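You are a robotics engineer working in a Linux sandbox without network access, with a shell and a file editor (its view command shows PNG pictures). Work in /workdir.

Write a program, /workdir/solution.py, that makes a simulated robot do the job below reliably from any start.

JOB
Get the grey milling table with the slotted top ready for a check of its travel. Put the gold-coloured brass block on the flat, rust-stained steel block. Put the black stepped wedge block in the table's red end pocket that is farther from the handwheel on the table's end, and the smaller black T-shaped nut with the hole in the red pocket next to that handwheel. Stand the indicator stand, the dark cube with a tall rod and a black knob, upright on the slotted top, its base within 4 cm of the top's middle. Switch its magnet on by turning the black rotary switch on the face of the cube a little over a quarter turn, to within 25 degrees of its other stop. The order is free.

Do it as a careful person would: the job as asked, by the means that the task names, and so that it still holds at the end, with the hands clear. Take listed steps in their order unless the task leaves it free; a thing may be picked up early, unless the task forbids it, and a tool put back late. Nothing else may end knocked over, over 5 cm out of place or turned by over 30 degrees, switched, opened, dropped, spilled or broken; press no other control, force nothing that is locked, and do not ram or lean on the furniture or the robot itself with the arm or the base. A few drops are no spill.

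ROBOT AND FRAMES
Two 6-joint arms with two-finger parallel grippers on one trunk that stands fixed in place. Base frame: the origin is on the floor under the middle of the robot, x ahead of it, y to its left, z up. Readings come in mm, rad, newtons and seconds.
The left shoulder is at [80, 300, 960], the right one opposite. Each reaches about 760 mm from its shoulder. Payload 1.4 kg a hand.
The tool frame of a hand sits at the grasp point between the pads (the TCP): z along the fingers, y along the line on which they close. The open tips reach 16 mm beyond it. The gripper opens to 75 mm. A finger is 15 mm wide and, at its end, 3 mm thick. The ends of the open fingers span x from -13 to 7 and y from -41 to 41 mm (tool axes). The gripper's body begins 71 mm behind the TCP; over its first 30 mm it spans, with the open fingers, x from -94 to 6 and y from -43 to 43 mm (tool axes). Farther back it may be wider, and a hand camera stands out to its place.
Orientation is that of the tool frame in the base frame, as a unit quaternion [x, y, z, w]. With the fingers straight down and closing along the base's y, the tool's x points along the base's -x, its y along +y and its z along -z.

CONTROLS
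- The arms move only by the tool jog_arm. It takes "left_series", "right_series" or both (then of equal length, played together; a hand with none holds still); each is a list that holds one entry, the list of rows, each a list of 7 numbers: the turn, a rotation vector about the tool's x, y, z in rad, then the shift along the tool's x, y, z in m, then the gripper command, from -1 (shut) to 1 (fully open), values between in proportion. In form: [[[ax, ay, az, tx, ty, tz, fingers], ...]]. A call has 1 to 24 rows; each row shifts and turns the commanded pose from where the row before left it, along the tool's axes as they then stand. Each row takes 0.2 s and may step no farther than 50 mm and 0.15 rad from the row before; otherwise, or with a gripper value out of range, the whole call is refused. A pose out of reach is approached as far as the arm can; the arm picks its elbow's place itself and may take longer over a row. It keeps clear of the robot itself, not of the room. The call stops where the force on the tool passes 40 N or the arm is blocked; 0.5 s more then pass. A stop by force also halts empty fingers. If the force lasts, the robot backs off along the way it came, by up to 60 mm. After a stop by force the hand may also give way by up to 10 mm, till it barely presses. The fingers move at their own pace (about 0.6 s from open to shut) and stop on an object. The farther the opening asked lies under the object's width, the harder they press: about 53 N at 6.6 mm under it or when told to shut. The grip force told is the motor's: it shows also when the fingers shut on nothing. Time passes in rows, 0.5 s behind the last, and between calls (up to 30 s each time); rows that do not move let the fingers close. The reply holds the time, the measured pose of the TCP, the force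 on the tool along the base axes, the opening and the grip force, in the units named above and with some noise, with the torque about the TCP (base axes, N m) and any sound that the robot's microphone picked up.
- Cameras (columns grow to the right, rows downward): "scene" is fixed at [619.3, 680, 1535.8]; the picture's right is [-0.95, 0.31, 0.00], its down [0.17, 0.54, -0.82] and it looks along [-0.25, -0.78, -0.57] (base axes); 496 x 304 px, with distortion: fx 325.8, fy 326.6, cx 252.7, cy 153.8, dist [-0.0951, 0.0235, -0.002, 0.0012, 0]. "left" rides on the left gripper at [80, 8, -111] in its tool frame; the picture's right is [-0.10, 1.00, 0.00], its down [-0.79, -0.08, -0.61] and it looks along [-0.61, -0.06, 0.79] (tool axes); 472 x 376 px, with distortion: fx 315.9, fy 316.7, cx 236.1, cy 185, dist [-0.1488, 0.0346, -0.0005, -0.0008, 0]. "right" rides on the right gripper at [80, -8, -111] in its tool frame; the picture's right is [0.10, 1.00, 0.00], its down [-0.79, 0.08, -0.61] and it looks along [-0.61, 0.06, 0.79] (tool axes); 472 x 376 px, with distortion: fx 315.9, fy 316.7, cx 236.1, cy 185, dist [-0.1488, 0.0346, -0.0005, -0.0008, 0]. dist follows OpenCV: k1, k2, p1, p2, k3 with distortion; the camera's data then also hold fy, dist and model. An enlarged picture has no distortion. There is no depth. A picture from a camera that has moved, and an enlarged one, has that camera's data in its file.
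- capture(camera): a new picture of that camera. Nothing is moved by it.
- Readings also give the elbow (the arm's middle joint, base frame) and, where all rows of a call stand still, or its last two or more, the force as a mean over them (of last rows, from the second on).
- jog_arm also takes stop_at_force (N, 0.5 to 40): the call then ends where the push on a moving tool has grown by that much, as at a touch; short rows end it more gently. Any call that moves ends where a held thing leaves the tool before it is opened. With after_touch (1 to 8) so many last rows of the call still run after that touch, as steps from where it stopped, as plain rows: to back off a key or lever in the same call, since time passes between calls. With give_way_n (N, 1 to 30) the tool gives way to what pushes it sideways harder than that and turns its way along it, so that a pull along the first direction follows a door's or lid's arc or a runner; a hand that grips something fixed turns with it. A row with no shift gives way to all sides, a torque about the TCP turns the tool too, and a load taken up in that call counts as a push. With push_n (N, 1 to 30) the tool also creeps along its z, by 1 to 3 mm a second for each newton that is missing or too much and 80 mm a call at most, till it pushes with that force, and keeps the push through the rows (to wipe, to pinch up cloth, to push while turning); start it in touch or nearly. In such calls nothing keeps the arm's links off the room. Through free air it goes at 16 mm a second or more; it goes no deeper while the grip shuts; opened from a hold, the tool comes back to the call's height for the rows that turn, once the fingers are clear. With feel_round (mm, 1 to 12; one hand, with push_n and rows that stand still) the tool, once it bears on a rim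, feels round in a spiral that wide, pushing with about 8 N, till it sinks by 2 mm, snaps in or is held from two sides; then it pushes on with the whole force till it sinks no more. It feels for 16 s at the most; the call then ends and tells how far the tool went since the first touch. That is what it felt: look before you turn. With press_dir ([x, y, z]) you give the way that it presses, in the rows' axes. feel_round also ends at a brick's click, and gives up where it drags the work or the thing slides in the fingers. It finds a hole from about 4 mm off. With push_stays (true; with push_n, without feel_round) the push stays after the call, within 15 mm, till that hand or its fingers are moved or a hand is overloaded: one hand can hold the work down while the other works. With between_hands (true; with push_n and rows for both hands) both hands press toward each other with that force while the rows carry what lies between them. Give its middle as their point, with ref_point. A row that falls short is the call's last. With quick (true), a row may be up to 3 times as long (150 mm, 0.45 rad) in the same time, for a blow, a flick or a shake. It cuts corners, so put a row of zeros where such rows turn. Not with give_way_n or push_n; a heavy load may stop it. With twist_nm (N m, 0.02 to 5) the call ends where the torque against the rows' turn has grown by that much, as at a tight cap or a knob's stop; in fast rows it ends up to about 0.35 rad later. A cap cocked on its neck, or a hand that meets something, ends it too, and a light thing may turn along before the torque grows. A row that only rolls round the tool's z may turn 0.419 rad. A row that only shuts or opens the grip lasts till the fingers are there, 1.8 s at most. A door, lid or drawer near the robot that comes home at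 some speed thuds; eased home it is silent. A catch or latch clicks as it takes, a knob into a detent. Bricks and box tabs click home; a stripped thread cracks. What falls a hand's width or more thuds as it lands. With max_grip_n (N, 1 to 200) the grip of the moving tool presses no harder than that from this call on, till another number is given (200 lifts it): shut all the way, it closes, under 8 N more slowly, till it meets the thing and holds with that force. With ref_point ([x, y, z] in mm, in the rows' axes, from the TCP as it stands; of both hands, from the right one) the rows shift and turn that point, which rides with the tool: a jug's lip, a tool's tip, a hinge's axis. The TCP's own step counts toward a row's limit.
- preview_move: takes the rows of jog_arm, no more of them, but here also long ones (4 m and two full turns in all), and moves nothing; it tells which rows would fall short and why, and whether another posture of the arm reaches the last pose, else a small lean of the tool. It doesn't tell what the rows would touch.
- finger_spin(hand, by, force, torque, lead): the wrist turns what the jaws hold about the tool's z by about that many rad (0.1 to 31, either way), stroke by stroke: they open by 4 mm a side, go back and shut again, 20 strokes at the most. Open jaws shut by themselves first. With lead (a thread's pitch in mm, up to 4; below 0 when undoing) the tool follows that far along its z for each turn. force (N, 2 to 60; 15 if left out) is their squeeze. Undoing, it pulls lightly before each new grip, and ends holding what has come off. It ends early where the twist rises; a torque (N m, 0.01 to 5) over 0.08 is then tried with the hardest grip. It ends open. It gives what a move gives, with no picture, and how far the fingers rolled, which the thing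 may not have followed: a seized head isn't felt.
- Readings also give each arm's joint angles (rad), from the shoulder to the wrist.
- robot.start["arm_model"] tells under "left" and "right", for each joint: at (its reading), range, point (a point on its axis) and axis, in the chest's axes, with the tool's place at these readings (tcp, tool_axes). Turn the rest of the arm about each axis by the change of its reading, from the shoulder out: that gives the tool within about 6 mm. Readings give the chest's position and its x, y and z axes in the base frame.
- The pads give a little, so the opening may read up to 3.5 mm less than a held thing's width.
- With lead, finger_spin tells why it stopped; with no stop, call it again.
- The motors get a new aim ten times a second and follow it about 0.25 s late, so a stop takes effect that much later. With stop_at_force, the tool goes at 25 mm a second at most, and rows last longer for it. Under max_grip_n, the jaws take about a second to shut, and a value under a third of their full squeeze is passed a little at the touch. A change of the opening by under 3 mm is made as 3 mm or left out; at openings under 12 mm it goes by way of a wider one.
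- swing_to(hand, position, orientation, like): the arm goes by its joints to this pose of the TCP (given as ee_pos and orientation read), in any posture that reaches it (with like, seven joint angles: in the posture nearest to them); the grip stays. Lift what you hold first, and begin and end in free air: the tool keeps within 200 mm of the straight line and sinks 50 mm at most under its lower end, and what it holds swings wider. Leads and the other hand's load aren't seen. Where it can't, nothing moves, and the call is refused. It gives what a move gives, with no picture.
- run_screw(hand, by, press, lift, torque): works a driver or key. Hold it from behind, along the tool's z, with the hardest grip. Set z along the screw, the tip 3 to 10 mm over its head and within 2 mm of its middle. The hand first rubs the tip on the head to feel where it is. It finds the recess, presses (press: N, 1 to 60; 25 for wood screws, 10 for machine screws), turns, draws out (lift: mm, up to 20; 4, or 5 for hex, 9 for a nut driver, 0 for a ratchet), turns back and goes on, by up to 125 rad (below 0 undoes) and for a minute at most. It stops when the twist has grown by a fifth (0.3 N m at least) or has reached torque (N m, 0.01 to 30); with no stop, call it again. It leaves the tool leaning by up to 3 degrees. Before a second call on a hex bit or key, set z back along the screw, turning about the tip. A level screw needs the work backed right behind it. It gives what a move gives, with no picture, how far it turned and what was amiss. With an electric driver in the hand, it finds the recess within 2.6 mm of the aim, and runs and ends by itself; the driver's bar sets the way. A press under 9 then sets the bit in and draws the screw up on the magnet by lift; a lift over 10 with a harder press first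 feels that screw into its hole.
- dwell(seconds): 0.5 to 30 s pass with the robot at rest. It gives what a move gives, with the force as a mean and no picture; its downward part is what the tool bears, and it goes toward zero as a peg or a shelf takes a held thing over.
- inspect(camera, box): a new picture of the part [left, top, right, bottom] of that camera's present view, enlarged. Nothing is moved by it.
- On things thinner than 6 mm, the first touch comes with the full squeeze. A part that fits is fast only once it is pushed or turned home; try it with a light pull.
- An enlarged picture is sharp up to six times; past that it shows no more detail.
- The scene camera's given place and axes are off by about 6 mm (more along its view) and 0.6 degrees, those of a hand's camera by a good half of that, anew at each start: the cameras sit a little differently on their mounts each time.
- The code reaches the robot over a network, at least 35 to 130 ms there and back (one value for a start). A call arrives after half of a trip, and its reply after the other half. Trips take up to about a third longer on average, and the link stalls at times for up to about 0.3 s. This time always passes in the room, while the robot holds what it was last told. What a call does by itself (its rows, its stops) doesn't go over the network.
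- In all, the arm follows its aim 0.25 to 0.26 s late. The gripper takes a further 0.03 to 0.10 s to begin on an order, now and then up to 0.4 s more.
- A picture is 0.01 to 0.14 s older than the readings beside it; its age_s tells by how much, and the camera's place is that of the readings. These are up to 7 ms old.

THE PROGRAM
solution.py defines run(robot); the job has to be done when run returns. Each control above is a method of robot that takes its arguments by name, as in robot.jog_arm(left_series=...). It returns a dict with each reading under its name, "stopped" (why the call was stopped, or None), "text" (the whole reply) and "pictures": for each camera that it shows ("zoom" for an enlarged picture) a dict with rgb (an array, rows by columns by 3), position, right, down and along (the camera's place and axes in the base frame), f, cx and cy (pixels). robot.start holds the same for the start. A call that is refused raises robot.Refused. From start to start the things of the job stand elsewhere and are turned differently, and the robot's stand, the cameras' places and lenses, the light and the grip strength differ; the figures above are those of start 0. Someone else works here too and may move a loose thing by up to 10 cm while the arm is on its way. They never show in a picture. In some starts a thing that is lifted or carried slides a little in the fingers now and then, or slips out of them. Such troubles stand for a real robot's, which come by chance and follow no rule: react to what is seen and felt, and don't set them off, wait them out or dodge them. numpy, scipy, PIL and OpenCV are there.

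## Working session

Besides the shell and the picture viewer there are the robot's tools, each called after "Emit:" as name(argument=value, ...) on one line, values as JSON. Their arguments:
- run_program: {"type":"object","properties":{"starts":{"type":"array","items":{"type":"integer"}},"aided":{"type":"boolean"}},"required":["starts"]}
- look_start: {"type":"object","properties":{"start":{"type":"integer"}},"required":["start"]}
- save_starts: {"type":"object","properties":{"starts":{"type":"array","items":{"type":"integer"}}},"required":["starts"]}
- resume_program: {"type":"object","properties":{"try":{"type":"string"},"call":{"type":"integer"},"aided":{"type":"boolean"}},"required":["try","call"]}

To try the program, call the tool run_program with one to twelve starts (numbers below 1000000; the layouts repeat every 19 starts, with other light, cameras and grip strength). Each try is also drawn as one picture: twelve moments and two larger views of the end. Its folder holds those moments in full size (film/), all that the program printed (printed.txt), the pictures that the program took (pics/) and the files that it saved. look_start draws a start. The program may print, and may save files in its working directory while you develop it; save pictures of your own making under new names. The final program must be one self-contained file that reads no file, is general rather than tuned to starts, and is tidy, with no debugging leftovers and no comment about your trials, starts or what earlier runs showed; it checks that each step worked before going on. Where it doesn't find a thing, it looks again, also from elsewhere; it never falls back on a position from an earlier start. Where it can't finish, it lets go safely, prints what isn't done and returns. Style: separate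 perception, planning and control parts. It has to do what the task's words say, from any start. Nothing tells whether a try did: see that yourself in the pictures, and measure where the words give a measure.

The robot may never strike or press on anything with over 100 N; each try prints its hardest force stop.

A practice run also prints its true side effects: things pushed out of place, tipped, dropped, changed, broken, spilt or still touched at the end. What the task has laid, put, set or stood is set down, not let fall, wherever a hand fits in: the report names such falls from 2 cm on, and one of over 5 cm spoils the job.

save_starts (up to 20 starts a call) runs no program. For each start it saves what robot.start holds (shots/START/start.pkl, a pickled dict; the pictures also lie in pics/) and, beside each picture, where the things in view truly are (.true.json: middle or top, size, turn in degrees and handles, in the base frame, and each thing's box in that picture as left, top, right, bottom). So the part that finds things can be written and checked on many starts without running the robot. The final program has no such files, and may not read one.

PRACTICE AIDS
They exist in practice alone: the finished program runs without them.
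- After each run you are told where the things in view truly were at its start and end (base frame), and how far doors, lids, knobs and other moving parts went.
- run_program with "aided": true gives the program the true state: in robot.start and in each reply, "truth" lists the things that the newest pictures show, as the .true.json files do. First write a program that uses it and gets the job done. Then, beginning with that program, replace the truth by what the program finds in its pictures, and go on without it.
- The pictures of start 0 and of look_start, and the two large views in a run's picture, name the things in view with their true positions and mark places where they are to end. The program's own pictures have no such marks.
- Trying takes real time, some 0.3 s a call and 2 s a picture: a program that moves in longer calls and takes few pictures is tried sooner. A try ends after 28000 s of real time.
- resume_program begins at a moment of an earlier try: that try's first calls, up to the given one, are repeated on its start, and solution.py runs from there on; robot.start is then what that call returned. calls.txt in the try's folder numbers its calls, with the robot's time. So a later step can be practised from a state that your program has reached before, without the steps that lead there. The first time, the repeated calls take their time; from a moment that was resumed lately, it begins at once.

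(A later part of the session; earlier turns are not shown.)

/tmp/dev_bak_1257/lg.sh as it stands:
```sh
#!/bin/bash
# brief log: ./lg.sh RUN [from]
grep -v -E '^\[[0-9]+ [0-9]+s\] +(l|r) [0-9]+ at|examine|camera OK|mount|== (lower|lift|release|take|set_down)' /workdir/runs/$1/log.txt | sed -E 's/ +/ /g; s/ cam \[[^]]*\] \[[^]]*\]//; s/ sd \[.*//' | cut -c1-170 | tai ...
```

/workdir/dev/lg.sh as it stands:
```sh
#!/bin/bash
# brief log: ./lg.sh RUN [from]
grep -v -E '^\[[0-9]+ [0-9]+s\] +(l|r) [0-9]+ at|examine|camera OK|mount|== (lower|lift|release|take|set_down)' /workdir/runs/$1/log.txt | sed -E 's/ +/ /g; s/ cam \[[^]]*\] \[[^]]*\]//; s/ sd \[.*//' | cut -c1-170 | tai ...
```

Emit:
run_program(starts=[121,124,126,127,130,131,132])

```text
start 121: the program ran to its end; ended at 346 s after 158 calls; force stops 0; side effects: none; picture: runs/024_start121/film.png
truly, at the start (base frame, mm): brass block middle [550.0, -30.0, 990.0], turned -90.0 degrees; steel block middle [480.0, 170.0, 890.0], turned -90.0 degrees; step block middle [550.0, -130.0, 992.0], turned -88.0 degrees; left red pocket top [579.0, 70.0, 961.0], turned -90.0 degrees; T-slot nut middle [550.0, -220.0, 984.0], turned -90.0 degrees; right red pocket top [578.0, -318.0, 961.0], turned -90.0 degrees; magnetic indicator stand middle [600.0, 230.0, 992.0], turned -90.0 degrees; slotted table top top [579.0, -128.0, 977.0], turned -90.0 degrees; magnet switch middle [564.0, 229.0, 906.0], turned to 0.0 degrees (shut 0.0, open 100.0); front handwheel middle [411.0, -114.0, 911.0], turned to -1.4 degrees (shut 0.0, open 360.0); stand arm middle [613.0, 234.0, 985.0], turned to -0.0 degrees (shut 0.0, open 360.0); stand clamp middle [600.0, 230.0, 1012.0], slid to -0.0 (shut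 -10.0, open 75.0); clamp knob middle [602.0, 201.0, 1012.0], turned to 180.0 degrees (shut 0.0, open 180.0); left wing screw middle [477.0, -75.0, 946.0], turned to 0.0 degrees (shut 0.0, open 180.0); end handwheel middle [578.0, -403.0, 954.0], turned to 0.4 degrees (shut 0.0, open 360.0); cross slide table middle [557.0, -120.0, 905.0], turned -90.0 degrees
truly, at the end (base frame, mm): brass block middle [480.0, 173.0, 912.0], turned -165.0 degrees; steel block middle [480.0, 170.0, 890.0], turned -90.0 degrees; step block middle [530.0, 68.0, 976.0], turned -20.0 degrees; left red pocket top [579.0, 70.0, 961.0], turned -90.0 degrees; T-slot nut middle [581.0, -321.0, 968.0], turned 0.0 degrees; right red pocket top [578.0, -318.0, 961.0], turned -90.0 degrees; magnetic indicator stand middle [576.0, -124.0, 1090.0], turned -90.0 degrees; slotted table top top [579.0, -128.0, 977.0], turned -90.0 degrees; magnet switch middle [540.0, -123.0, 1003.0], turned to 99.4 degrees (shut 0.0, open 100.0); end handwheel middle [578.0, -403.0, 954.0], turned to 0.5 degrees (shut 0.0, open 360.0); end handwheel grip middle [596.0, -447.0, 927.0], turned to -0.0 degrees (shut 0.0, open 360.0); right wing screw middle [477.0, -166.0, 946.0], turned to 0.0 degrees (shut 0.0, open 180.0)
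truly, parts that move: magnet switch turns from 0 (shut) to 100 (open) degrees: 0 at the start, 0 to 99.4 on the way, 99.4 at the end; front handwheel turns from 0 (shut) to 360 (open) degrees: -1.4 at the start, -1.5 to -1.4 on the way, -1.5 at the end; stand arm turns from 0 (shut) to 360 (open) degrees: -0 at the start, -0 to -0 on the way, -0 at the end; stand clamp slides from -10 (shut) to 75 (open) mm: -0 at the start, -0.3 to -0 on the way, -0.3 at the end; clamp knob turns from 0 (shut) to 180 (open) degrees: 180 at the start, 180 to 180 on the way, 180 at the end; left wing screw turns from 0 (shut) to 180 (open) degrees: 0 at the start, 0 to 0 on the way, 0 at the end; end handwheel turns from 0 (shut) to 360 (open) degrees: 0.4 at the start, 0.4 to 0.5 on the way, 0.5 at the end; slotted table slides from -95 (shut) to 115 (open) mm: -0 at the start, -0 to -0 on the way, -0 at the end

start 124: the program ran to its end; ended at 291 s after 125 calls; force stops 0; side effects: none; picture: runs/024_start124/film.png
truly, at the start (base frame, mm): brass block middle [606.0, 83.0, 990.0], turned -104.0 degrees; steel block middle [461.0, 205.0, 890.0], turned -5.0 degrees; step block middle [602.0, -63.0, 992.0], turned -71.0 degrees; left red pocket top [579.0, 119.0, 961.0], turned -90.0 degrees; T-slot nut middle [603.0, -170.0, 984.0], turned -79.0 degrees; right red pocket top [579.0, -269.0, 961.0], turned -90.0 degrees; magnetic indicator stand middle [642.0, 342.0, 992.0], turned -105.0 degrees; slotted table top top [579.0, -78.0, 977.0], turned -90.0 degrees; magnet switch middle [607.0, 351.0, 906.0], turned to 0.0 degrees (shut 0.0, open 100.0); front handwheel middle [411.0, -64.0, 911.0], turned to -2.6 degrees (shut 0.0, open 360.0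); clamp knob middle [636.0, 314.0, 1012.0], turned to 180.0 degrees (shut 0.0, open 180.0); front handwheel grip middle [368.0, -34.0, 898.0], turned to -1.0 degrees (shut 0.0, open 360.0); stand clamp middle [642.0, 342.0, 1012.0], slid to -0.0 (shut -10.0, open 75.0); stand arm middle [656.0, 342.0, 985.0], turned to -0.0 degrees (shut 0.0, open 360.0); end handwheel middle [579.0, -353.0, 954.0], turned to 0.4 degrees (shut 0.0, open 360.0); cross slide table middle [557.0, -70.0, 905.0], turned -90.0 degrees
truly, at the end (base frame, mm): brass block middle [463.0, 206.0, 912.0], turned -80.0 degrees; steel block middle [461.0, 204.0, 890.0], turned -5.0 degrees; step block middle [529.0, 120.0, 976.0], turned -80.0 degrees; left red pocket top [579.0, 119.0, 961.0], turned -90.0 degrees; T-slot nut middle [586.0, -266.0, 972.0], turned -108.0 degrees; right red pocket top [579.0, -269.0, 961.0], turned -90.0 degrees; magnetic indicator stand middle [576.0, -85.0, 1090.0], turned -129.0 degrees; slotted table top top [579.0, -78.0, 977.0], turned -90.0 degrees; magnet switch middle [548.0, -62.0, 1003.0], turned to 99.9 degrees (shut 0.0, open 100.0); end handwheel middle [579.0, -353.0, 954.0], turned to 0.4 degrees (shut 0.0, open 360.0); end handwheel grip middle [597.0, -397.0, 927.0], turned to 0.3 degrees (shut 0.0, open 360.0)
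truly, parts that move: magnet switch turns from 0 (shut) to 100 (open) degrees: 0 at the start, 0 to 99.9 on the way, 99.9 at the end; front handwheel turns from 0 (shut) to 360 (open) degrees: -2.6 at the start, -2.7 to -2.6 on the way, -2.7 at the end; clamp knob turns from 0 (shut) to 180 (open) degrees: 180 at the start, 180 to 180 on the way, 180 at the end; front handwheel grip turns from 0 (shut) to 360 (open) degrees: -1 at the start, -1 to -1 on the way, -1 at the end; stand clamp slides from -10 (shut) to 75 (open) mm: -0 at the start, -0.3 to -0 on the way, -0.3 at the end; stand arm turns from 0 (shut) to 360 (open) degrees: -0 at the start, -0 to -0 on the way, 0 at the end; end handwheel turns from 0 (shut) to 360 (open) degrees: 0.4 at the start, 0.4 to 0.4 on the way, 0.4 at the end; slotted table slides from -95 (shut) to 115 (open) mm: -0 at the start, -0 to -0 on the way, -0 at the end
Planning anew: the T-nut has moved.
Looking anew: the T-nut is not where it was.

start 126: the program ran to its end; ended at 312 s after 165 calls; force stops 0; side effects: none; picture: runs/024_start126/film.png
truly, at the start (base frame, mm): brass block middle [550.0, -130.0, 990.0], turned -90.0 degrees; steel block middle [480.0, 70.0, 890.0], turned -90.0 degrees; step block middle [550.0, -230.0, 992.0], turned -88.0 degrees; left red pocket top [579.0, -30.0, 961.0], turned -90.0 degrees; T-slot nut middle [550.0, -320.0, 984.0], turned -90.0 degrees; right red pocket top [578.0, -418.0, 961.0], turned -90.0 degrees; magnetic indicator stand middle [600.0, 130.0, 992.0], turned -90.0 degrees; slotted table top top [579.0, -228.0, 977.0], turned -90.0 degrees; magnet switch middle [564.0, 129.0, 906.0], turned to 0.0 degrees (shut 0.0, open 100.0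); front handwheel grip middle [368.0, -184.0, 898.0], turned to -0.3 degrees (shut 0.0, open 360.0); front handwheel middle [411.0, -214.0, 911.0], turned to -1.4 degrees (shut 0.0, open 360.0); right wing screw middle [477.0, -266.0, 946.0], turned to 0.0 degrees (shut 0.0, open 180.0); left wing screw middle [477.0, -175.0, 946.0], turned to 0.0 degrees (shut 0.0, open 180.0); cross slide table middle [557.0, -220.0, 905.0], turned -90.0 degrees; saddle middle [578.0, -220.0, 931.0], slid to -0.0 (shut -25.0, open 75.0); slotted table middle [579.0, -237.0, 960.0], slid to -0.0 (shut -95.0, open 115.0)
truly, at the end (base frame, mm): brass block middle [478.0, 71.0, 912.0], turned -30.0 degrees; steel block middle [480.0, 70.0, 890.0], turned -90.0 degrees; step block middle [579.0, -31.0, 976.0], turned -90.0 degrees; left red pocket top [579.0, -30.0, 961.0], turned -90.0 degrees; T-slot nut middle [582.0, -422.0, 968.0], turned 1.0 degrees; right red pocket top [578.0, -418.0, 961.0], turned -90.0 degrees; magnetic indicator stand middle [586.0, -230.0, 1090.0], turned -99.0 degrees; magnet switch middle [551.0, -224.0, 1003.0], turned to 98.5 degrees (shut 0.0, open 100.0); right wing screw middle [477.0, -266.0, 946.0], turned to 0.0 degrees (shut 0.0, open 180.0); front handwheel middle [411.0, -214.0, 911.0], turned to -1.6 degrees (shut 0.0, open 360.0); front handwheel grip middle [368.0, -184.0, 898.0], turned to -0.3 degrees (shut 0.0, open 360.0); end handwheel middle [578.0, -503.0, 954.0], turned to 0.5 degrees (shut 0.0, open 360.0); end handwheel grip middle [596.0, -547.0, 927.0], turned to -0.0 degrees (shut 0.0, open 360.0); left wing screw middle [477.0, -175.0, 946.0], turned to 0.0 degrees (shut 0.0, open 180.0)
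truly, parts that move: magnet switch turns from 0 (shut) to 100 (open) degrees: 0 at the start, 0 to 98.5 on the way, 98.5 at the end; front handwheel grip turns from 0 (shut) to 360 (open) degrees: -0.3 at the start, -0.3 to -0.3 on the way, -0.3 at the end; front handwheel turns from 0 (shut) to 360 (open) degrees: -1.4 at the start, -1.6 to -1.4 on the way, -1.6 at the end; right wing screw turns from 0 (shut) to 180 (open) degrees: 0 at the start, 0 to 0 on the way, 0 at the end; left wing screw turns from 0 (shut) to 180 (open) degrees: 0 at the start, 0 to 0 on the way, 0 at the end; saddle slides from -25 (shut) to 75 (open) mm: -0 at the start, -0 to -0 on the way, -0 at the end; slotted table slides from -95 (shut) to 115 (open) mm: -0 at the start, -0 to -0 on the way, -0 at the end; end handwheel turns from 0 (shut) to 360 (open) degrees: 0.4 at the start, 0.4 to 0.5 on the way, 0.5 at the end
Looking anew: the wedge block is not where it was.

start 127: the program ran to its end; ended at 314 s after 132 calls; force stops 0; side effects: none; picture: runs/024_start127/film.png
truly, at the start (base frame, mm): brass block middle [508.0, 73.0, 990.0], turned -25.0 degrees; steel block middle [364.0, 251.0, 890.0], turned 49.0 degrees; step block middle [499.0, -76.0, 992.0], turned 95.0 degrees; left red pocket top [478.0, 120.0, 961.0], turned -90.0 degrees; T-slot nut middle [503.0, -229.0, 984.0], turned -18.0 degrees; right red pocket top [479.0, -268.0, 961.0], turned -90.0 degrees; magnetic indicator stand middle [542.0, 376.0, 992.0], turned -111.0 degrees; slotted table top top [479.0, -78.0, 977.0], turned -90.0 degrees; magnet switch middle [508.0, 388.0, 906.0], turned to 0.0 degrees (shut 0.0, open 100.0); end handwheel middle [479.0, -353.0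, 954.0], turned to 0.5 degrees (shut 0.0, open 360.0); side wing screw middle [477.0, 79.0, 920.0], turned to 0.0 degrees (shut 0.0, open 180.0); front handwheel grip middle [268.0, -34.0, 898.0], turned to -1.0 degrees (shut 0.0, open 360.0); clamp knob middle [534.0, 348.0, 1012.0], turned to 180.0 degrees (shut 0.0, open 180.0); left wing screw middle [378.0, -26.0, 946.0], turned to 0.0 degrees (shut 0.0, open 180.0); stand clamp middle [542.0, 376.0, 1012.0], slid to -0.0 (shut -10.0, open 75.0); stand arm middle [556.0, 375.0, 985.0], turned to -0.0 degrees (shut 0.0, open 360.0)
truly, at the end (base frame, mm): brass block middle [366.0, 252.0, 912.0], turned -26.0 degrees; steel block middle [364.0, 251.0, 890.0], turned 49.0 degrees; step block middle [429.0, 121.0, 976.0], turned 170.0 degrees; left red pocket top [478.0, 120.0, 961.0], turned -90.0 degrees; T-slot nut middle [478.0, -272.0, 968.0], turned 0.0 degrees; right red pocket top [479.0, -268.0, 961.0], turned -90.0 degrees; magnetic indicator stand middle [478.0, -81.0, 1090.0], turned -130.0 degrees; slotted table top top [479.0, -78.0, 977.0], turned -90.0 degrees; magnet switch middle [451.0, -57.0, 1003.0], turned to 99.7 degrees (shut 0.0, open 100.0); end handwheel middle [479.0, -353.0, 954.0], turned to 0.6 degrees (shut 0.0, open 360.0); end handwheel grip middle [497.0, -397.0, 927.0], turned to 0.3 degrees (shut 0.0, open 360.0); right wing screw middle [378.0, -116.0, 946.0], turned to 0.0 degrees (shut 0.0, open 180.0)
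truly, parts that move: magnet switch turns from 0 (shut) to 100 (open) degrees: 0 at the start, 0 to 99.7 on the way, 99.7 at the end; end handwheel turns from 0 (shut) to 360 (open) degrees: 0.5 at the start, 0.5 to 0.6 on the way, 0.6 at the end; side wing screw turns from 0 (shut) to 180 (open) degrees: 0 at the start, 0 to 0 on the way, 0 at the end; front handwheel grip turns from 0 (shut) to 360 (open) degrees: -1 at the start, -1 to -1 on the way, -1 at the end; clamp knob turns from 0 (shut) to 180 (open) degrees: 180 at the start, 180 to 180 on the way, 180 at the end; left wing screw turns from 0 (shut) to 180 (open) degrees: 0 at the start, 0 to 0 on the way, 0 at the end; stand clamp slides from -10 (shut) to 75 (open) mm: -0 at the start, -0.3 to -0 on the way, -0.3 at the end; stand arm turns from 0 (shut) to 360 (open) degrees: -0 at the start, -0 to -0 on the way, 0 at the end

start 130: the program ran to its end; ended at 343 s after 155 calls; force stops 0; side effects: none; picture: runs/024_start130/film.png
truly, at the start (base frame, mm): brass block middle [607.0, 33.0, 990.0], turned 103.0 degrees; steel block middle [490.0, 334.0, 890.0], turned 134.0 degrees; step block middle [550.0, -82.0, 992.0], turned -91.0 degrees; left red pocket top [578.0, 120.0, 961.0], turned -90.0 degrees; T-slot nut middle [510.0, -175.0, 984.0], turned 97.0 degrees; right red pocket top [578.0, -268.0, 961.0], turned -90.0 degrees; magnetic indicator stand middle [669.0, 314.0, 992.0], turned -44.0 degrees; slotted table top top [578.0, -78.0, 977.0], turned -90.0 degrees; magnet switch middle [644.0, 288.0, 906.0], turned to 0.0 degrees (shut 0.0, open 100.0); front handwheel middle [411.0, -64.0, 911.0], turned to -1.4 degrees (shut 0.0, open 360.0); front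 handwheel grip middle [368.0, -34.0, 898.0], turned to -0.3 degrees (shut 0.0, open 360.0); end handwheel middle [578.0, -353.0, 954.0], turned to 0.5 degrees (shut 0.0, open 360.0); stand arm middle [675.0, 326.0, 985.0], turned to -0.0 degrees (shut 0.0, open 360.0); stand clamp middle [669.0, 314.0, 1012.0], slid to -0.0 (shut -10.0, open 75.0); end handwheel grip middle [596.0, -397.0, 927.0], turned to -0.0 degrees (shut 0.0, open 360.0); clamp knob middle [691.0, 295.0, 1012.0], turned to 180.0 degrees (shut 0.0, open 180.0)
truly, at the end (base frame, mm): brass block middle [490.0, 334.0, 912.0], turned 29.0 degrees; steel block middle [490.0, 334.0, 890.0], turned 134.0 degrees; step block middle [557.0, 119.0, 976.0], turned -169.0 degrees; left red pocket top [578.0, 120.0, 961.0], turned -90.0 degrees; T-slot nut middle [581.0, -270.0, 968.0], turned 0.0 degrees; right red pocket top [578.0, -268.0, 961.0], turned -90.0 degrees; magnetic indicator stand middle [585.0, -79.0, 1090.0], turned -69.0 degrees; slotted table top top [578.0, -78.0, 977.0], turned -90.0 degrees; magnet switch middle [551.0, -92.0, 1003.0], turned to 99.8 degrees (shut 0.0, open 100.0); end handwheel middle [578.0, -353.0, 954.0], turned to 0.5 degrees (shut 0.0, open 360.0); end handwheel grip middle [596.0, -397.0, 927.0], turned to -0.0 degrees (shut 0.0, open 360.0)
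truly, parts that move: magnet switch turns from 0 (shut) to 100 (open) degrees: 0 at the start, 0 to 99.8 on the way, 99.8 at the end; front handwheel turns from 0 (shut) to 360 (open) degrees: -1.4 at the start, -1.5 to -1.4 on the way, -1.5 at the end; front handwheel grip turns from 0 (shut) to 360 (open) degrees: -0.3 at the start, -0.3 to -0.3 on the way, -0.3 at the end; end handwheel turns from 0 (shut) to 360 (open) degrees: 0.5 at the start, 0.5 to 0.5 on the way, 0.5 at the end; stand arm turns from 0 (shut) to 360 (open) degrees: -0 at the start, -0 to 0.1 on the way, 0.1 at the end; stand clamp slides from -10 (shut) to 75 (open) mm: -0 at the start, -0.3 to -0 on the way, -0.3 at the end; end handwheel grip turns from 0 (shut) to 360 (open) degrees: -0 at the start, -0 to -0 on the way, -0 at the end; clamp knob turns from 0 (shut) to 180 (open) degrees: 180 at the start, 180 to 180 on the way, 180 at the end

start 131: the program ran to its end; ended at 363 s after 145 calls; force stops 0; side effects: none; picture: runs/024_start131/film.png
truly, at the start (base frame, mm): brass block middle [550.0, -30.0, 990.0], turned -90.0 degrees; steel block middle [480.0, 170.0, 890.0], turned -90.0 degrees; step block middle [550.0, -130.0, 992.0], turned -88.0 degrees; left red pocket top [579.0, 70.0, 961.0], turned -90.0 degrees; T-slot nut middle [550.0, -220.0, 984.0], turned -90.0 degrees; right red pocket top [578.0, -318.0, 961.0], turned -90.0 degrees; magnetic indicator stand middle [600.0, 230.0, 992.0], turned -90.0 degrees; slotted table top top [579.0, -128.0, 977.0], turned -90.0 degrees; magnet switch middle [564.0, 229.0, 906.0], turned to 0.0 degrees (shut 0.0, open 100.0); front handwheel middle [411.0, -114.0, 911.0], turned to -1.4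 degrees (shut 0.0, open 360.0); right wing screw middle [477.0, -166.0, 946.0], turned to 0.0 degrees (shut 0.0, open 180.0); stand arm middle [613.0, 234.0, 985.0], turned to -0.0 degrees (shut 0.0, open 360.0); clamp knob middle [602.0, 201.0, 1012.0], turned to 180.0 degrees (shut 0.0, open 180.0); left wing screw middle [477.0, -75.0, 946.0], turned to 0.0 degrees (shut 0.0, open 180.0); end handwheel middle [578.0, -403.0, 954.0], turned to 0.4 degrees (shut 0.0, open 360.0); cross slide table middle [557.0, -120.0, 905.0], turned -90.0 degrees
truly, at the end (base frame, mm): brass block middle [480.0, 173.0, 912.0], turned -164.0 degrees; steel block middle [480.0, 170.0, 890.0], turned -90.0 degrees; step block middle [531.0, 69.0, 976.0], turned -79.0 degrees; left red pocket top [579.0, 70.0, 961.0], turned -90.0 degrees; T-slot nut middle [582.0, -321.0, 968.0], turned 0.0 degrees; right red pocket top [578.0, -318.0, 961.0], turned -90.0 degrees; magnetic indicator stand middle [564.0, -122.0, 1090.0], turned -130.0 degrees; slotted table top top [579.0, -128.0, 977.0], turned -90.0 degrees; magnet switch middle [537.0, -98.0, 1003.0], turned to 99.5 degrees (shut 0.0, open 100.0); end handwheel middle [578.0, -403.0, 954.0], turned to 0.5 degrees (shut 0.0, open 360.0); end handwheel grip middle [596.0, -447.0, 927.0], turned to -0.0 degrees (shut 0.0, open 360.0); right wing screw middle [477.0, -166.0, 946.0], turned to 0.0 degrees (shut 0.0, open 180.0)
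truly, parts that move: magnet switch turns from 0 (shut) to 100 (open) degrees: 0 at the start, 0 to 99.5 on the way, 99.5 at the end; front handwheel turns from 0 (shut) to 360 (open) degrees: -1.4 at the start, -1.5 to -1.4 on the way, -1.5 at the end; right wing screw turns from 0 (shut) to 180 (open) degrees: 0 at the start, 0 to 0 on the way, 0 at the end; stand arm turns from 0 (shut) to 360 (open) degrees: -0 at the start, -0 to -0 on the way, 0 at the end; clamp knob turns from 0 (shut) to 180 (open) degrees: 180 at the start, 180 to 180 on the way, 180 at the end; left wing screw turns from 0 (shut) to 180 (open) degrees: 0 at the start, 0 to 0 on the way, 0 at the end; end handwheel turns from 0 (shut) to 360 (open) degrees: 0.4 at the start, 0.4 to 0.5 on the way, 0.5 at the end; slotted table slides from -95 (shut) to 115 (open) mm: -0 at the start, -0 to -0 on the way, -0 at the end

start 132: the program ran to its end; ended at 744 s after 440 calls; force stops 0; side effects: none; picture: runs/024_start132/film.png
truly, at the start (base frame, mm): brass block middle [550.0, -80.0, 990.0], turned -90.0 degrees; steel block middle [480.0, 120.0, 890.0], turned -90.0 degrees; step block middle [550.0, -180.0, 992.0], turned -88.0 degrees; left red pocket top [579.0, 20.0, 961.0], turned -90.0 degrees; T-slot nut middle [550.0, -270.0, 984.0], turned -90.0 degrees; right red pocket top [578.0, -368.0, 961.0], turned -90.0 degrees; magnetic indicator stand middle [600.0, 180.0, 992.0], turned -90.0 degrees; slotted table top top [579.0, -178.0, 977.0], turned -90.0 degrees; magnet switch middle [564.0, 179.0, 906.0], turned to 0.0 degrees (shut 0.0, open 100.0); front handwheel middle [411.0, -164.0, 911.0], turned to -1.4 degrees (shut 0.0, open 360.0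); front handwheel grip middle [368.0, -134.0, 898.0], turned to -0.3 degrees (shut 0.0, open 360.0); right wing screw middle [477.0, -216.0, 946.0], turned to 0.0 degrees (shut 0.0, open 180.0); left wing screw middle [477.0, -125.0, 946.0], turned to 0.0 degrees (shut 0.0, open 180.0); stand clamp middle [600.0, 180.0, 1012.0], slid to -0.0 (shut -10.0, open 75.0); clamp knob middle [602.0, 151.0, 1012.0], turned to 180.0 degrees (shut 0.0, open 180.0); cross slide table middle [557.0, -170.0, 905.0], turned -90.0 degrees
truly, at the end (base frame, mm): brass block middle [481.0, 123.0, 912.0], turned -45.0 degrees; steel block middle [480.0, 120.0, 890.0], turned -90.0 degrees; step block middle [532.0, 19.0, 976.0], turned -21.0 degrees; left red pocket top [579.0, 20.0, 961.0], turned -90.0 degrees; T-slot nut middle [580.0, -371.0, 968.0], turned 180.0 degrees; right red pocket top [579.0, -368.0, 961.0], turned -90.0 degrees; magnetic indicator stand middle [586.0, -185.0, 1090.0], turned -92.0 degrees; slotted table top top [579.0, -178.0, 977.0], turned -90.0 degrees; magnet switch middle [550.0, -183.0, 1003.0], turned to 100.0 degrees (shut 0.0, open 100.0); end handwheel middle [579.0, -453.0, 954.0], turned to 0.6 degrees (shut 0.0, open 360.0); right wing screw middle [478.0, -216.0, 946.0], turned to 0.0 degrees (shut 0.0, open 180.0); front handwheel middle [411.0, -164.0, 911.0], turned to -1.8 degrees (shut 0.0, open 360.0); front handwheel grip middle [368.0, -134.0, 898.0], turned to -0.3 degrees (shut 0.0, open 360.0); end handwheel grip middle [596.0, -497.0, 927.0], turned to -0.0 degrees (shut 0.0, open 360.0)
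truly, parts that move: magnet switch turns from 0 (shut) to 100 (open) degrees: 0 at the start, 0 to 100 on the way, 100 at the end; front handwheel turns from 0 (shut) to 360 (open) degrees: -1.4 at the start, -1.8 to -1.4 on the way, -1.8 at the end; front handwheel grip turns from 0 (shut) to 360 (open) degrees: -0.3 at the start, -0.3 to -0.3 on the way, -0.3 at the end; right wing screw turns from 0 (shut) to 180 (open) degrees: 0 at the start, 0 to 0 on the way, 0 at the end; left wing screw turns from 0 (shut) to 180 (open) degrees: 0 at the start, 0 to 0 on the way, 0 at the end; stand clamp slides from -10 (shut) to 75 (open) mm: -0 at the start, -0.9 to -0 on the way, -0.9 at the end; clamp knob turns from 0 (shut) to 180 (open) degrees: 180 at the start, 180 to 180 on the way, 180 at the end; slotted table slides from -95 (shut) to 115 (open) mm: -0 at the start, -0 to -0 on the way, -0 at the end
Looking anew: a move of the right hand failed (stopped in row 7 (right hand): the arm was blocked; the commanded pose is now the measured one).
Looking anew: the jaws do not hold the switch.
Looking anew: the jaws do not hold the switch.
Looking anew: the jaws do not hold the switch.
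Looking anew: the jaws do not hold the switch.
Looking anew: the jaws do not hold the switch.
Looking anew: the jaws do not hold the switch.
Looking anew: the jaws do not hold the switch.
Looking anew: the jaws do not hold the switch.
Looking anew: the jaws do not hold the switch.
```

```bash
cd /workdir/dev; ./lg.sh 024_start124 | sed -n '2,22p' | cut -c1-190; echo; ./lg.sh 024_start132 | sed -n '/== heave/,$p' | grep -v survey | cut -c1-150 | head -60
```

```text
[23 225s] survey [('indic', (63, 416, -97, -104)), ('steel', (-118, 279, -97, -4)), ('brass', (28, 158, 0, 77)), ('wedge', (24, 11, 0, -71)), ('T-nut', (24, -95, 0, 101))
[23 231s] plan T-nut right cost 11.4 width 22 low 4 skew 0 tilt 42 head -2 to [ -25.5 -130. 0. ] 60 stop
[23 231s] == calibrate
[27 253s] plan T-nut right cost 10.9 width 22 low 4 skew 0 tilt 39 head -2 to [ -25.5 -130. 0. ] 60 stop
[29 262s] thing T-nut 0.66 (0.66) 71 moved [-24.9 -15.6 -0. ] [ 0. 0. -8.1] 
[29 262s] FAILURE Moved the T-nut has moved
[29 265s] plan T-nut right cost 10.8 width 22 low 4 skew 0 tilt 35 head -9 to [ -25.5 -130. 0. ] 60 stop
[31 276s] thing T-nut 0.05 (0.16) 59 moved [0.1 0.1 0. ] [ 0. 0. -0.1] 
[31 276s] FAILURE Failure the T-nut is not where it was
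[44 312s] survey [('indic', (63, 416, -97, -104)), ('steel', (-118, 279, -97, -4)), ('brass', (28, 158, 0, 77)), ('wedge', (24, 11, 0, -71)), ('T-nut', (6, -198, -16, 73)
[44 315s] plan wedge block right cost 11.8 width 17 low 16 skew 0 tilt 57 head -5 to [-48. 192. -16.] -80 goal
[47 327s] thing wedge block 0.87 (0.87) 70 moved [-0.1 0.2 -0. ] [ 0. 0. -0.2] 
[49 332s] thing wedge block 0.86 (0.86) 52 moved [ 0.5 -1.1 -0.2] [0. 0. 0.5] 
[55 349s] load 0.48 67 [ 0. -0.1 1.6] 
[61 368s] thing wedge block 0.86 (0.86) 51 moved [-0.5 2. 0.1] [ 0. 0. -0.2] 
[61 370s] plan brass block left cost 5.4 width 25 low 2.5 skew 0 tilt 48 head 9 to [-117.7 279.3 -77.2] 101 goal
[61 370s] == calibrate
[68 396s] plan brass block left cost 5.1 width 25 low 2.5 skew 0 tilt 42 head 9 to [-117.7 279.3 -77.2] 101 goal
[70 402s] thing brass block 0.66 (0.66) 87 moved [ 0.3 -0.8 0.2] [ 0. 0. -0.] 
[72 408s] thing brass block 0.70 (0.70) 57 moved [ 0.1 0. -0.1] [ 0. 0. -0.1] 
[78 426s] load 0.69 66 [-0.7 -0.2 -1.3] 

[110 494s] == heave
[111 516s] STOPPED stopped in row 7 (right hand): the arm was blocked; the commanded pose is now the measured one
[111 516s] FAILURE Failure a move of the right hand failed (stopped in row 7 (right hand): the arm was blocked; the commanded pose is now the measured
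[112 519s] == let_go
[123 552s] plan indicator stand right cost 6.8 width 12 low 2.5 skew 0 tilt 95 head -7 to [ 0. -4. 0.] -90 goal
[126 566s] camera NO 0.00 0 [0. 0. 0.] [0. 0. 0.]
[126 566s] thing indicator stand 0.84 (0.98) 68 moved [0.1 0.1 0.1] [0. 0. 0.] 
[131 572s] camera NO 0.00 0 [0. 0. 0.] [0. 0. 0.]
[131 573s] thing indicator stand 0.88 (0.88) 121 moved [ 0.1 -0.3 0.1] [0. 0. 0.9] 
[136 580s] == heave
[146 659s] == turn_switch
[149 668s] thing indicator stand 0.72 (0.72) 232 moved [-0.1 0. -0.3] [0. 0. 0.6] 
[149 668s] switch -2 [0. 0.3 0.1] 0.67 truth None
[151 672s] thing indicator stand 0.74 (0.74) 238 moved [ 0.2 -1.3 -0.3] [0. 0. 0.4] 
[151 672s] switch 1 [-0. -0.2 0.9] 0.73 truth None
[160 686s] FAILURE Failure the jaws do not hold the switch
[169 704s] == turn_switch
[172 714s] thing indicator stand 0.73 (0.73) 226 moved [-0.2 -0.6 -0.4] [0. 0. 0.6] 
[172 714s] switch 1 [0.1 0.2 0.2] 0.62 truth None
[174 719s] thing indicator stand 0.77 (0.77) 193 moved [ 0.2 -0.5 -0.3] [ 0. 0. -0.5] 
[174 719s] switch 3 [ 0. -0.1 0.5] 0.67 truth None
[183 731s] FAILURE Failure the jaws do not hold the switch
[192 750s] == turn_switch
[195 760s] thing indicator stand 0.73 (0.73) 222 moved [-0.3 -0.4 -0.3] [0. 0. 0.6] 
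[195 760s] switch 2 [0.1 0. 0.3] 0.67 truth None
[197 764s] thing indicator stand 0.77 (0.77) 191 moved [ 0.2 -0.3 -0.3] [ 0. 0. -0.6] 
[197 764s] switch 3 [ 0. -0.2 0.5] 0.67 truth None
[206 776s] FAILURE Failure the jaws do not hold the switch
[215 794s] == turn_switch
[218 802s] thing indicator stand 0.74 (0.74) 218 moved [-0.3 -0.4 -0.3] [0. 0. 0.8] 
[218 802s] switch 7 [ 0. -0.2 0.7] 0.64 truth None
[220 806s] thing indicator stand 0.78 (0.78) 178 moved [-0.1 -0.2 -0.6] [ 0. 0. -0.3] 
[220 806s] switch 2 [0. 0.1 0.2] 0.69 truth None
[229 818s] FAILURE Failure the jaws do not hold the switch
[238 837s] == turn_switch
[241 846s] thing indicator stand 0.73 (0.73) 221 moved [-0.3 -0.2 -0.3] [0. 0. 0.8] 
[241 846s] switch 2 [0. 0. 0.3] 0.61 truth None
[243 849s] thing indicator stand 0.77 (0.77) 191 moved [-0.2 -0.4 -0.3] [ 0. 0. -0.8] 
[243 850s] switch 3 [-0. -0.3 0.5] 0.66 truth None
[252 862s] FAILURE Failure the jaws do not hold the switch
[261 883s] plan indicator stand right cost 4.6 width 12 low 2.5 skew 0 tilt 75 head -14 to [ 0. -4. 0.] -90 goal
[264 892s] camera NO 0.00 0 [0. 0. 0.] [0. 0. 0.]
[264 893s] thing indicator stand 0.83 (0.83) 127 moved [ 0.3 0.3 -0.1] [ 0. 0. -0.2] 
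[269 899s] camera NO 0.00 0 [0. 0. 0.] [0. 0. 0.]
[269 900s] thing indicator stand 0.77 (0.77) 185 moved [-0.1 -0.4 0.1] [ 0. 0. -0.2] 
[274 907s] == heave
[284 955s] == turn_switch
[287 964s] thing indicator stand 0.72 (0.72) 220 moved [-0.2 -0.6 -0.3] [0. 0. 1.1] 
[287 964s] switch 3 [-0. -0.2 0.7] 0.66 truth None
[289 968s] thing indicator stand 0.77 (0.77) 192 moved [ 0.1 -0.3 -0.6] [ 0. 0. -1.] 
[289 968s] switch 4 [-0. -0.4 0.7] 0.63 truth None
[298 983s] FAILURE Failure the jaws do not hold the switch
[307 1002s] == turn_switch
[310 1011s] thing indicator stand 0.78 (0.78) 192 moved [-0.3 -0.8 -0.3] [ 0. 0. -0.4] 
[310 1011s] switch -0 [ 0. -0. 0.1] 0.64 truth None
[312 1015s] thing indicator stand 0.75 (0.75) 195 moved [-0. 0. -0.2] [0. 0. 0.2] 
[312 1015s] switch -1 [ 0. -0.1 0.3] 0.68 truth None
[321 1031s] FAILURE Failure the jaws do not hold the switch
[330 1053s] == turn_switch
[333 1062s] thing indicator stand 0.72 (0.72) 245 moved [-0.2 -0.3 -0.4] [0. 0. 1.] 
```

```bash
cd /workdir/dev; L=../runs/024_start132/log.txt; sed -n '/^\[100 /,/^\[113 /p' $L | grep -v examine | cut -c1-175; echo; sed -n '/^\[146 .*turn_switch/,/^\[162 /p' $L | cut -c1-175; echo; grep -n 'turn_switch' $L | tail -1; sed -n "$(grep -n 'turn_switch' $L | tail -1 | cut -d: -f1),\$p" $L | grep -v examine | cut -c1-175; grep survey $L | cut -c1-70
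```

```text
[100 465s]     r 1 at [476.1 119.4 916.6] miss [1.5 1.5 4.5] [ 0.4 -0.6  0.2] trim [0. 0. 0. 0. 0. 0.] open 52.6
[101 467s]     r 9 at [459.  101.2 949.3] miss [-0.5 -1.5 -4.6] [-0.2  0.3 -0. ] trim [0. 0. 0. 0. 0. 0.] open 52.6
[102 469s]   camera NO 0.57 5 [ 0.  -0.1 -0.6] [ 0.  0. -0.] sd [1.2 1.2 1.1] [0.3 0.3 0.3]
[102 470s]   thing brass block 0.81 (0.81) 85 cam [-0.3 -0.2 -0. ] [-0.1  0.1 -0. ] moved [0.3 0.2 0.1] [0.  0.  0.2] 
[102 472s] plan indicator stand right cost 7.2 width 12 low 2.5 skew 0 tilt 95 head -2 to [ 0. -4.  0.] -90 goal
[102 472s] == take
[103 479s]     r 13 at [ 573.1  157.9 1074.5] miss [-1.8 -3.   1.2] [-0.3  0.1 -0. ] trim [0. 0. 0. 0. 0. 0.] open 39.8
[104 481s]   camera NO 0.00 0 [0. 0. 0.] [0. 0. 0.] sd [1.8 1.6 1.6] [0.4 0.3 0.3]
[104 482s]   thing indicator stand 0.89 (0.89) 145 cam [-1.1  0.9 -1.3] [-0.1  0.1  0. ] moved [ 0.4 -0.4  0.2] [0.  0.  0.9] 
[105 485s]     r 5 at [ 599.2  179.6 1069.9] miss [-0.6 -1.3  1.6] [-0.1 -0.3 -0.1] trim [0. 0. 0. 0. 0. 0.] open 39.8
[106 486s]   camera NO 0.00 0 [0. 0. 0.] [0. 0. 0.] sd [1.4 1.4 1.3] [0.3 0.3 0.3]
[106 487s]   thing indicator stand 0.84 (0.84) 213 cam [ 0.1  0.7 -0.4] [0.2 0.  0. ] moved [-0.1 -0.3  0.1] [ 0.   0.  -0.3] 
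[107 489s]     r 3 at [ 598.6  179.1 1061.7] miss [-1.1 -1.4 -0.6] [-0.2  0.1  0.1] trim [0. 0. 0. 0. 0. 0.] open 39.8
[108 491s]     r 1 at [ 599.1  179.8 1060.7] miss [-0.6 -0.7 -1.6] [-0.   0.1 -0.2] trim [ 0.   0.4 -0.4  0.1  0.1  0. ] open 39.8
[109 492s]     r 1 at [ 599.3  181.8 1062.8] miss [-0.4  1.2  0.5] [-0.   0.   0.3] trim [ 0.   0.6 -0.9  0.4  0.   0. ] open 39.8
[110 494s]     r 1 at [ 599.5  181.7 1062.4] miss [-0.2  1.1  0.1] [-0.   0.   0.3] trim [ 0.   0.6 -0.9  0.4  0.   0. ] open 11.7
[110 494s] == heave
[111 516s] STOPPED stopped in row 7 (right hand): the arm was blocked; the commanded pose is now the measured one
[111 516s] FAILURE Failure a move of the right hand failed (stopped in row 7 (right hand): the arm was blocked; the commanded pose is now the measured one)
[112 519s]     r 1 at [ 603.9  161.2 1062.8] miss [-0.2  1.  -1.1] [-0.1  0.1  0.1] trim [0. 0. 0. 0. 0. 0.] open 11.3
[112 519s] == let_go
[113 522s]     r 4 at [ 605.2  162.4 1062.2] miss [1.1 2.1 8.2] [ 1.1 -1.3  0.1] trim [0. 0. 0. 0. 0. 0.] open 11.3

[146 659s] == turn_switch
[148 666s]     r 25 at [ 490.9 -161.3 1009.8] miss [ 7.9  7.6 -3.3] [ 3.3 -3.8  0.3] trim [0. 0. 0. 0. 0. 0.] open 49.9
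[149 667s]   camera OK 0.81 204 [0.4 0.2 1.9] [ 0.1  0.2 -0. ] sd [1.6 1.7 1.6] [0.3 0.3 0.3]
[149 668s]   thing indicator stand 0.72 (0.72) 232 cam [-0.1  0.   0. ] [-0. -0. -0.] moved [-0.1  0.  -0.3] [0.  0.  0.6] 
[149 668s]   switch -2 [0.  0.3 0.1] 0.67 truth None
[150 670s]     r 4 at [ 506.  -169.  1003.6] miss [ 8.6  6.7 -3.1] [ 3.2 -3.7  0.1] trim [0. 0. 0. 0. 0. 0.] open 49.9
[151 671s]   camera OK 0.60 150 [-0.1 -0.   0. ] [-0. -0. -0.] sd [1.1 1.4 0.9] [0.2 0.2 0.3]
[151 672s]   thing indicator stand 0.74 (0.74) 238 cam [-0.3  1.3  0. ] [ 0. -0.  0.] moved [ 0.2 -1.3 -0.3] [0.  0.  0.4] 
[151 672s]   switch 1 [-0.  -0.2  0.9] 0.73 truth None
[152 675s]     r 1 at [ 506.1 -168.  1003.7] miss [ 9.1  6.4 -2.9] [ 3.3 -4.2 -0.1] trim [0. 0. 0. 0. 0. 0.] open 23.0
[153 676s]     r 1 at [ 507.9 -171.4 1013.4] miss [10.5  6.6  5.7] [ 3.3 -4.5  0.4] trim [ 0.  -0.5 -0.5  0.7  0.  -0.5] open 23.0
[154 677s]     r 1 at [ 505.3 -171.1 1015.6] miss [7.8 6.9 7.9] [ 3.3 -4.6  0.2] trim [ 0.1 -0.7 -1.   0.7  0.2 -0.5] open 23.0
[155 678s]     r 1 at [ 506.  -173.6 1016.3] miss [8.6 4.4 8.6] [ 3.  -4.7 -0.2] trim [-0.  -0.7 -1.   0.7  0.3 -0.5] open 23.0
[156 680s]     r 7 at [ 517.7 -175.2 1013.2] miss [ 4.8  9.5 11.7] [ 2.6 -4.5  0.5] trim [-0.  -0.7 -1.   0.7  0.3 -0.5] open 23.0
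[157 682s]     r 1 at [ 521.2 -175.5 1012.6] miss [ 8.2  9.2 11.1] [ 2.9 -4.7  0.4] trim [-0.5 -0.2 -1.   0.7  0.  -0.5] open 23.0
[158 683s]     r 1 at [ 521.3 -175.4 1012.5] miss [ 8.3  9.3 11. ] [ 2.8 -4.7  0.5] trim [-0.5 -0.2 -1.   0.7 -0.1 -0.5] open 23.0
[159 684s]     r 1 at [ 521.4 -175.4 1012.5] miss [ 8.4  9.3 11. ] [ 2.9 -4.4  0.4] trim [-0.5 -0.2 -1.   0.7 -0.1 -0.5] open 23.0
[160 686s]     r 1 at [ 522.3 -174.7 1011. ] miss [ 9.3 10.   9.5] [ 2.8 -4.4  0.5] trim [-0.5 -0.2 -1.   0.7 -0.1 -0.5] open 9.4
[160 686s] FAILURE Failure the jaws do not hold the switch
[161 688s]     r 1 at [ 522.8 -176.2 1010.9] miss [9.8 8.5 9.5] [ 2.9 -4.4  0.5] trim [-0.5 -0.2 -1.   0.7 -0.1 -0.5] open 19.5
[162 690s]     r 6 at [ 492.9 -165.3 1014.6] miss [10.1  3.8  2.3] [ 3.3 -3.9 -0.1] trim [-0.5 -0.2 -1.   0.7 -0.1 -0.5] open 19.5

498:[399 1235s] == turn_switch
[399 1235s] == turn_switch
[401 1245s]     r 27 at [ 503.2 -158.6 1011. ] miss [ 9.   5.4 -2.6] [ 3.6 -4.2  0.5] trim [0. 0. 0. 0. 0. 0.] open 49.9
[402 1246s]   camera OK 0.76 284 [ 0.1 -0.1  0.6] [-0.2  0.1  0. ] sd [1.4 1.6 1.5] [0.3 0.3 0.3]
[402 1247s]   thing indicator stand 0.73 (0.73) 217 cam [-0.1  0.8  0. ] [-0.  0.  0.] moved [-0.2 -0.5 -0.4] [0.  0.  0.5] 
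[402 1247s]   switch 4 [-0.  -0.3  0.6] 0.66 truth None
[403 1249s]     r 4 at [ 517.4 -167.1 1002.6] miss [ 9.1  5.1 -5.4] [ 3.1 -3.9  0.3] trim [0. 0. 0. 0. 0. 0.] open 49.9
[404 1250s]   camera OK 0.71 238 [-0.1  0.   0.4] [ 0.1 -0.  -0. ] sd [1.  1.3 0.8] [0.2 0.2 0.3]
[404 1251s]   thing indicator stand 0.79 (0.79) 185 cam [-0.3  0.2  0.1] [-0.  0.  0.] moved [ 0.1 -0.3 -0.5] [ 0.   0.  -0.8] 
[404 1251s]   switch 3 [-0.  -0.2  0.5] 0.68 truth None
[405 1253s]     r 1 at [ 517.  -167.  1002.8] miss [ 9.   5.  -5.6] [ 3.2 -3.9  0.4] trim [0. 0. 0. 0. 0. 0.] open 23.0
[406 1254s]     r 1 at [ 517.2 -166.3 1011.2] miss [8.6 5.3 3.4] [ 3.5 -4.6  0.3] trim [ 0.1 -0.2 -1.   0.7  0.3 -0.3] open 23.0
[407 1255s]     r 1 at [ 517.1 -165.8 1010.7] miss [8.5 5.8 3. ] [ 3.  -4.4  0.3] trim [ 0.2 -0.1 -1.   0.7  0.7 -0.5] open 23.0
[408 1256s]     r 1 at [ 517.4 -165.2 1011.7] miss [8.8 6.4 4. ] [ 3.  -4.5  0.4] trim [ 0.2 -0.1 -1.   0.7  0.7 -0.5] open 23.0
[409 1259s]     r 7 at [ 527.4 -173.9 1001.4] miss [3.7 4.9 0.1] [ 1.8 -3.3 -0.2] trim [ 0.2 -0.1 -1.   0.7  0.7 -0.5] open 23.0
[410 1260s]     r 1 at [ 527.3 -175.1 1000.4] miss [ 3.5  3.6 -0.8] [ 1.7 -3.  -0.1] trim [-0.1 -0.1 -1.   0.7  0.1 -0.5] open 23.0
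[411 1262s]     r 1 at [ 528.  -176.4  999.4] miss [ 4.3  2.3 -1.8] [ 1.7 -2.5 -0. ] trim [-0.2 -0.2 -1.   0.7 -0.1 -0.5] open 23.0
[412 1263s]     r 1 at [ 527.9 -176.7  999.8] miss [ 4.2  2.  -1.5] [ 1.7 -2.5 -0. ] trim [-0.2 -0.3 -1.   0.7 -0.1 -0.5] open 23.0
[413 1265s]     r 1 at [ 529.5 -178.3 1003.1] miss [5.7 0.5 1.8] [ 1.8 -2.9 -0.2] trim [-0.2 -0.3 -1.   0.7 -0.1 -0.5] open 9.8
[414 1269s]     r 6 at [ 529.8 -180.7 1002.5] miss [ 6.  -1.4  0.8] [ 1.7 -3.4 -0.7] trim [-0.2 -0.3 -1.   0.7 -0.1 -0.5] open 9.8
[415 1270s]     r 1 at [ 529.5 -178.3 1002.4] miss [5.7 1.  0.7] [ 1.7 -3.3 -0.2] trim [-0.1 -0.1 -1.   0.7 -0.3 -0.5] open 9.8
[416 1272s]     r 1 at [ 529.5 -178.1 1002.3] miss [5.7 1.2 0.6] [ 1.7 -3.3 -0.2] trim [ 0.1  0.2 -1.   0.7 -0.3 -0.5] open 9.8
[417 1274s]     r 1 at [ 529.5 -177.8 1002.1] miss [5.7 1.5 0.5] [ 1.5 -3.1 -0.2] trim [ 0.2  0.5 -1.   0.7 -0.3 -0.5] open 9.8
[418 1278s]     r 6 at [ 531.  -180.3 1002.7] miss [ 7.2 -0.4  0.9] [ 1.5 -3.5 -0.8] trim [ 0.2  0.5 -1.   0.7 -0.3 -0.5] open 9.8
[419 1280s]     r 1 at [ 531.  -179.3 1002.8] miss [7.2 0.6 1. ] [ 1.3 -3.4 -0.6] trim [ 0.3  0.6 -1.   0.7 -0.6 -0.5] open 9.8
[420 1282s]     r 1 at [ 531.  -178.9 1002.6] miss [7.2 1.  0.9] [ 1.3 -3.4 -0.5] trim [ 0.4  0.7 -1.   0.7 -0.7 -0.5] open 9.8
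[421 1283s]     r 1 at [ 531.  -178.8 1002.5] miss [7.2 1.1 0.8] [ 1.3 -3.4 -0.5] trim [ 0.4  0.7 -1.   0.7 -0.7 -0.5] open 9.8
[422 1287s]     r 6 at [ 532.9 -179.  1002.5] miss [9.2 1.5 0.9] [ 2.6 -3.5 -1. ] trim [ 0.4  0.7 -1.   0.7 -0.7 -0.5] open 9.8
[423 1289s]     r 1 at [ 532.7 -179.  1002.9] miss [9.  1.5 1.3] [ 2.5 -3.6 -0.9] trim [ 0.5  0.2 -1.   0.7 -0.6 -0.5] open 9.8
[424 1290s]     r 1 at [ 532.5 -179.2 1003.1] miss [8.7 1.3 1.5] [ 2.6 -3.7 -0.7] trim [ 0.5 -0.3 -1.   0.7 -0.5 -0.5] open 9.8
[425 1292s]     r 1 at [ 532.4 -179.3 1003.3] miss [8.7 1.2 1.7] [ 2.4 -3.6 -0.9] trim [ 0.5 -0.8 -1.   0.7 -0.1 -0.5] open 9.8
[426 1295s] SOUND ['heard: click']
[426 1295s]     r 6 at [ 532.7 -180.2 1001.9] miss [8.9 0.9 0.7] [ 2.1 -3.4 -1.3] trim [ 0.5 -0.8 -1.   0.7 -0.1 -0.5] open 9.8
[427 1298s]     r 1 at [ 532.5 -180.7 1002.4] miss [8.7 0.4 1.2] [ 2.2 -3.4 -1.3] trim [ 0.4 -1.2 -1.   0.7 -0.7 -0.5] open 9.8
[428 1299s]     r 1 at [ 532.4 -180.6 1002.5] miss [8.6 0.5 1.3] [ 2.2 -3.6 -1.3] trim [ 0.4 -1.2 -1.   0.7 -0.7 -0.5] open 9.8
[429 1301s]     r 1 at [ 532.5 -181.6 1002.7] miss [ 8.7 -0.5  1.5] [ 2.2 -3.5 -1.4] trim [ 0.3 -1.2 -1.   0.7 -0.7 -0.5] open 9.8
[430 1302s]     r 1 at [ 531.2 -177.5 1006.5] miss [7.4 3.6 5.3] [ 2.8 -4.3  0.4] trim [ 0.3 -1.2 -1.   0.7 -0.7 -0.5] open 22.6
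[431 1305s]     r 5 at [ 505.4 -184.6 1018.8] miss [7.3 8.3 7.3] [ 3.2 -5.5  1.4] trim [ 0.3 -1.2 -1.   0.7 -0.7 -0.5] open 22.6
[432 1307s]     r 1 at [ 504.3 -184.5 1018.8] miss [6.1 8.4 7.3] [ 3.3 -5.7  1.4] trim [ 0.3 -1.2 -1.   0.7 -0.7 -0.5] open 49.5
[433 1308s]   camera OK 0.60 373 [-0.1  0.  -0.6] [ 0.1 -0.2  0. ] sd [1.6 1.6 1.6] [0.3 0.3 0.3]
[433 1309s]   thing indicator stand 0.72 (0.72) 191 cam [-5.1  1.2  1.1] [0.  0.2 0.2] moved [ 2.  -0.8 -0.5] [ 0.  0. -0.] 
[433 1309s]   switch 103 [0.1 0.  0.5] 0.58 truth None
[435 1323s]     r 25 at [ 196.  -479.4 1011.7] miss [  7.    4.8 -37.3] [ 2.5 -4.8  0.5] trim [ 0.2 -0.6 -0.5  0.3 -0.3 -0.3] open 74.9
[440 1335s] survey [('indic', (7, -10, 0, -93)), ('steel', (-99, 295, -97, 90)), ('brass', (-98, 297, -77, 135)), ('wedge', (-47, 193, -16, -20)), ('T-nut', (2, -196, -16, 0))
[440 1335s] end
[24 224s] survey [('indic', (21, 354, -97, -90)), ('steel', (-99, 294,
[123 550s] survey [('indic', (23, 331, -97, -86)), ('steel', (-99, 294
[146 659s] survey [('indic', (-15, -10, 0, -89)), ('steel', (-99, 295,
[169 704s] survey [('indic', (-7, -13, 0, -90)), ('steel', (-99, 295, 
[192 750s] survey [('indic', (1, -18, 0, -91)), ('steel', (-99, 295, -
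[215 794s] survey [('indic', (9, -22, 0, -93)), ('steel', (-99, 295, -
[238 837s] survey [('indic', (16, -26, 0, -94)), ('steel', (-99, 295, 
[261 881s] survey [('indic', (22, -29, 0, -94)), ('steel', (-99, 295, 
[284 955s] survey [('indic', (-4, -5, 0, -89)), ('steel', (-99, 295, -
[307 1002s] survey [('indic', (5, -9, 0, -89)), ('steel', (-99, 295, -
[330 1053s] survey [('indic', (14, -14, 0, -92)), ('steel', (-99, 295,
[353 1099s] survey [('indic', (21, -17, 0, -92)), ('steel', (-99, 295,
[376 1149s] survey [('indic', (29, -21, 0, -92)), ('steel', (-99, 295,
[399 1235s] survey [('indic', (-4, -6, 0, -90)), ('steel', (-99, 295, 
[440 1335s] survey [('indic', (7, -10, 0, -93)), ('steel', (-99, 295, 
```

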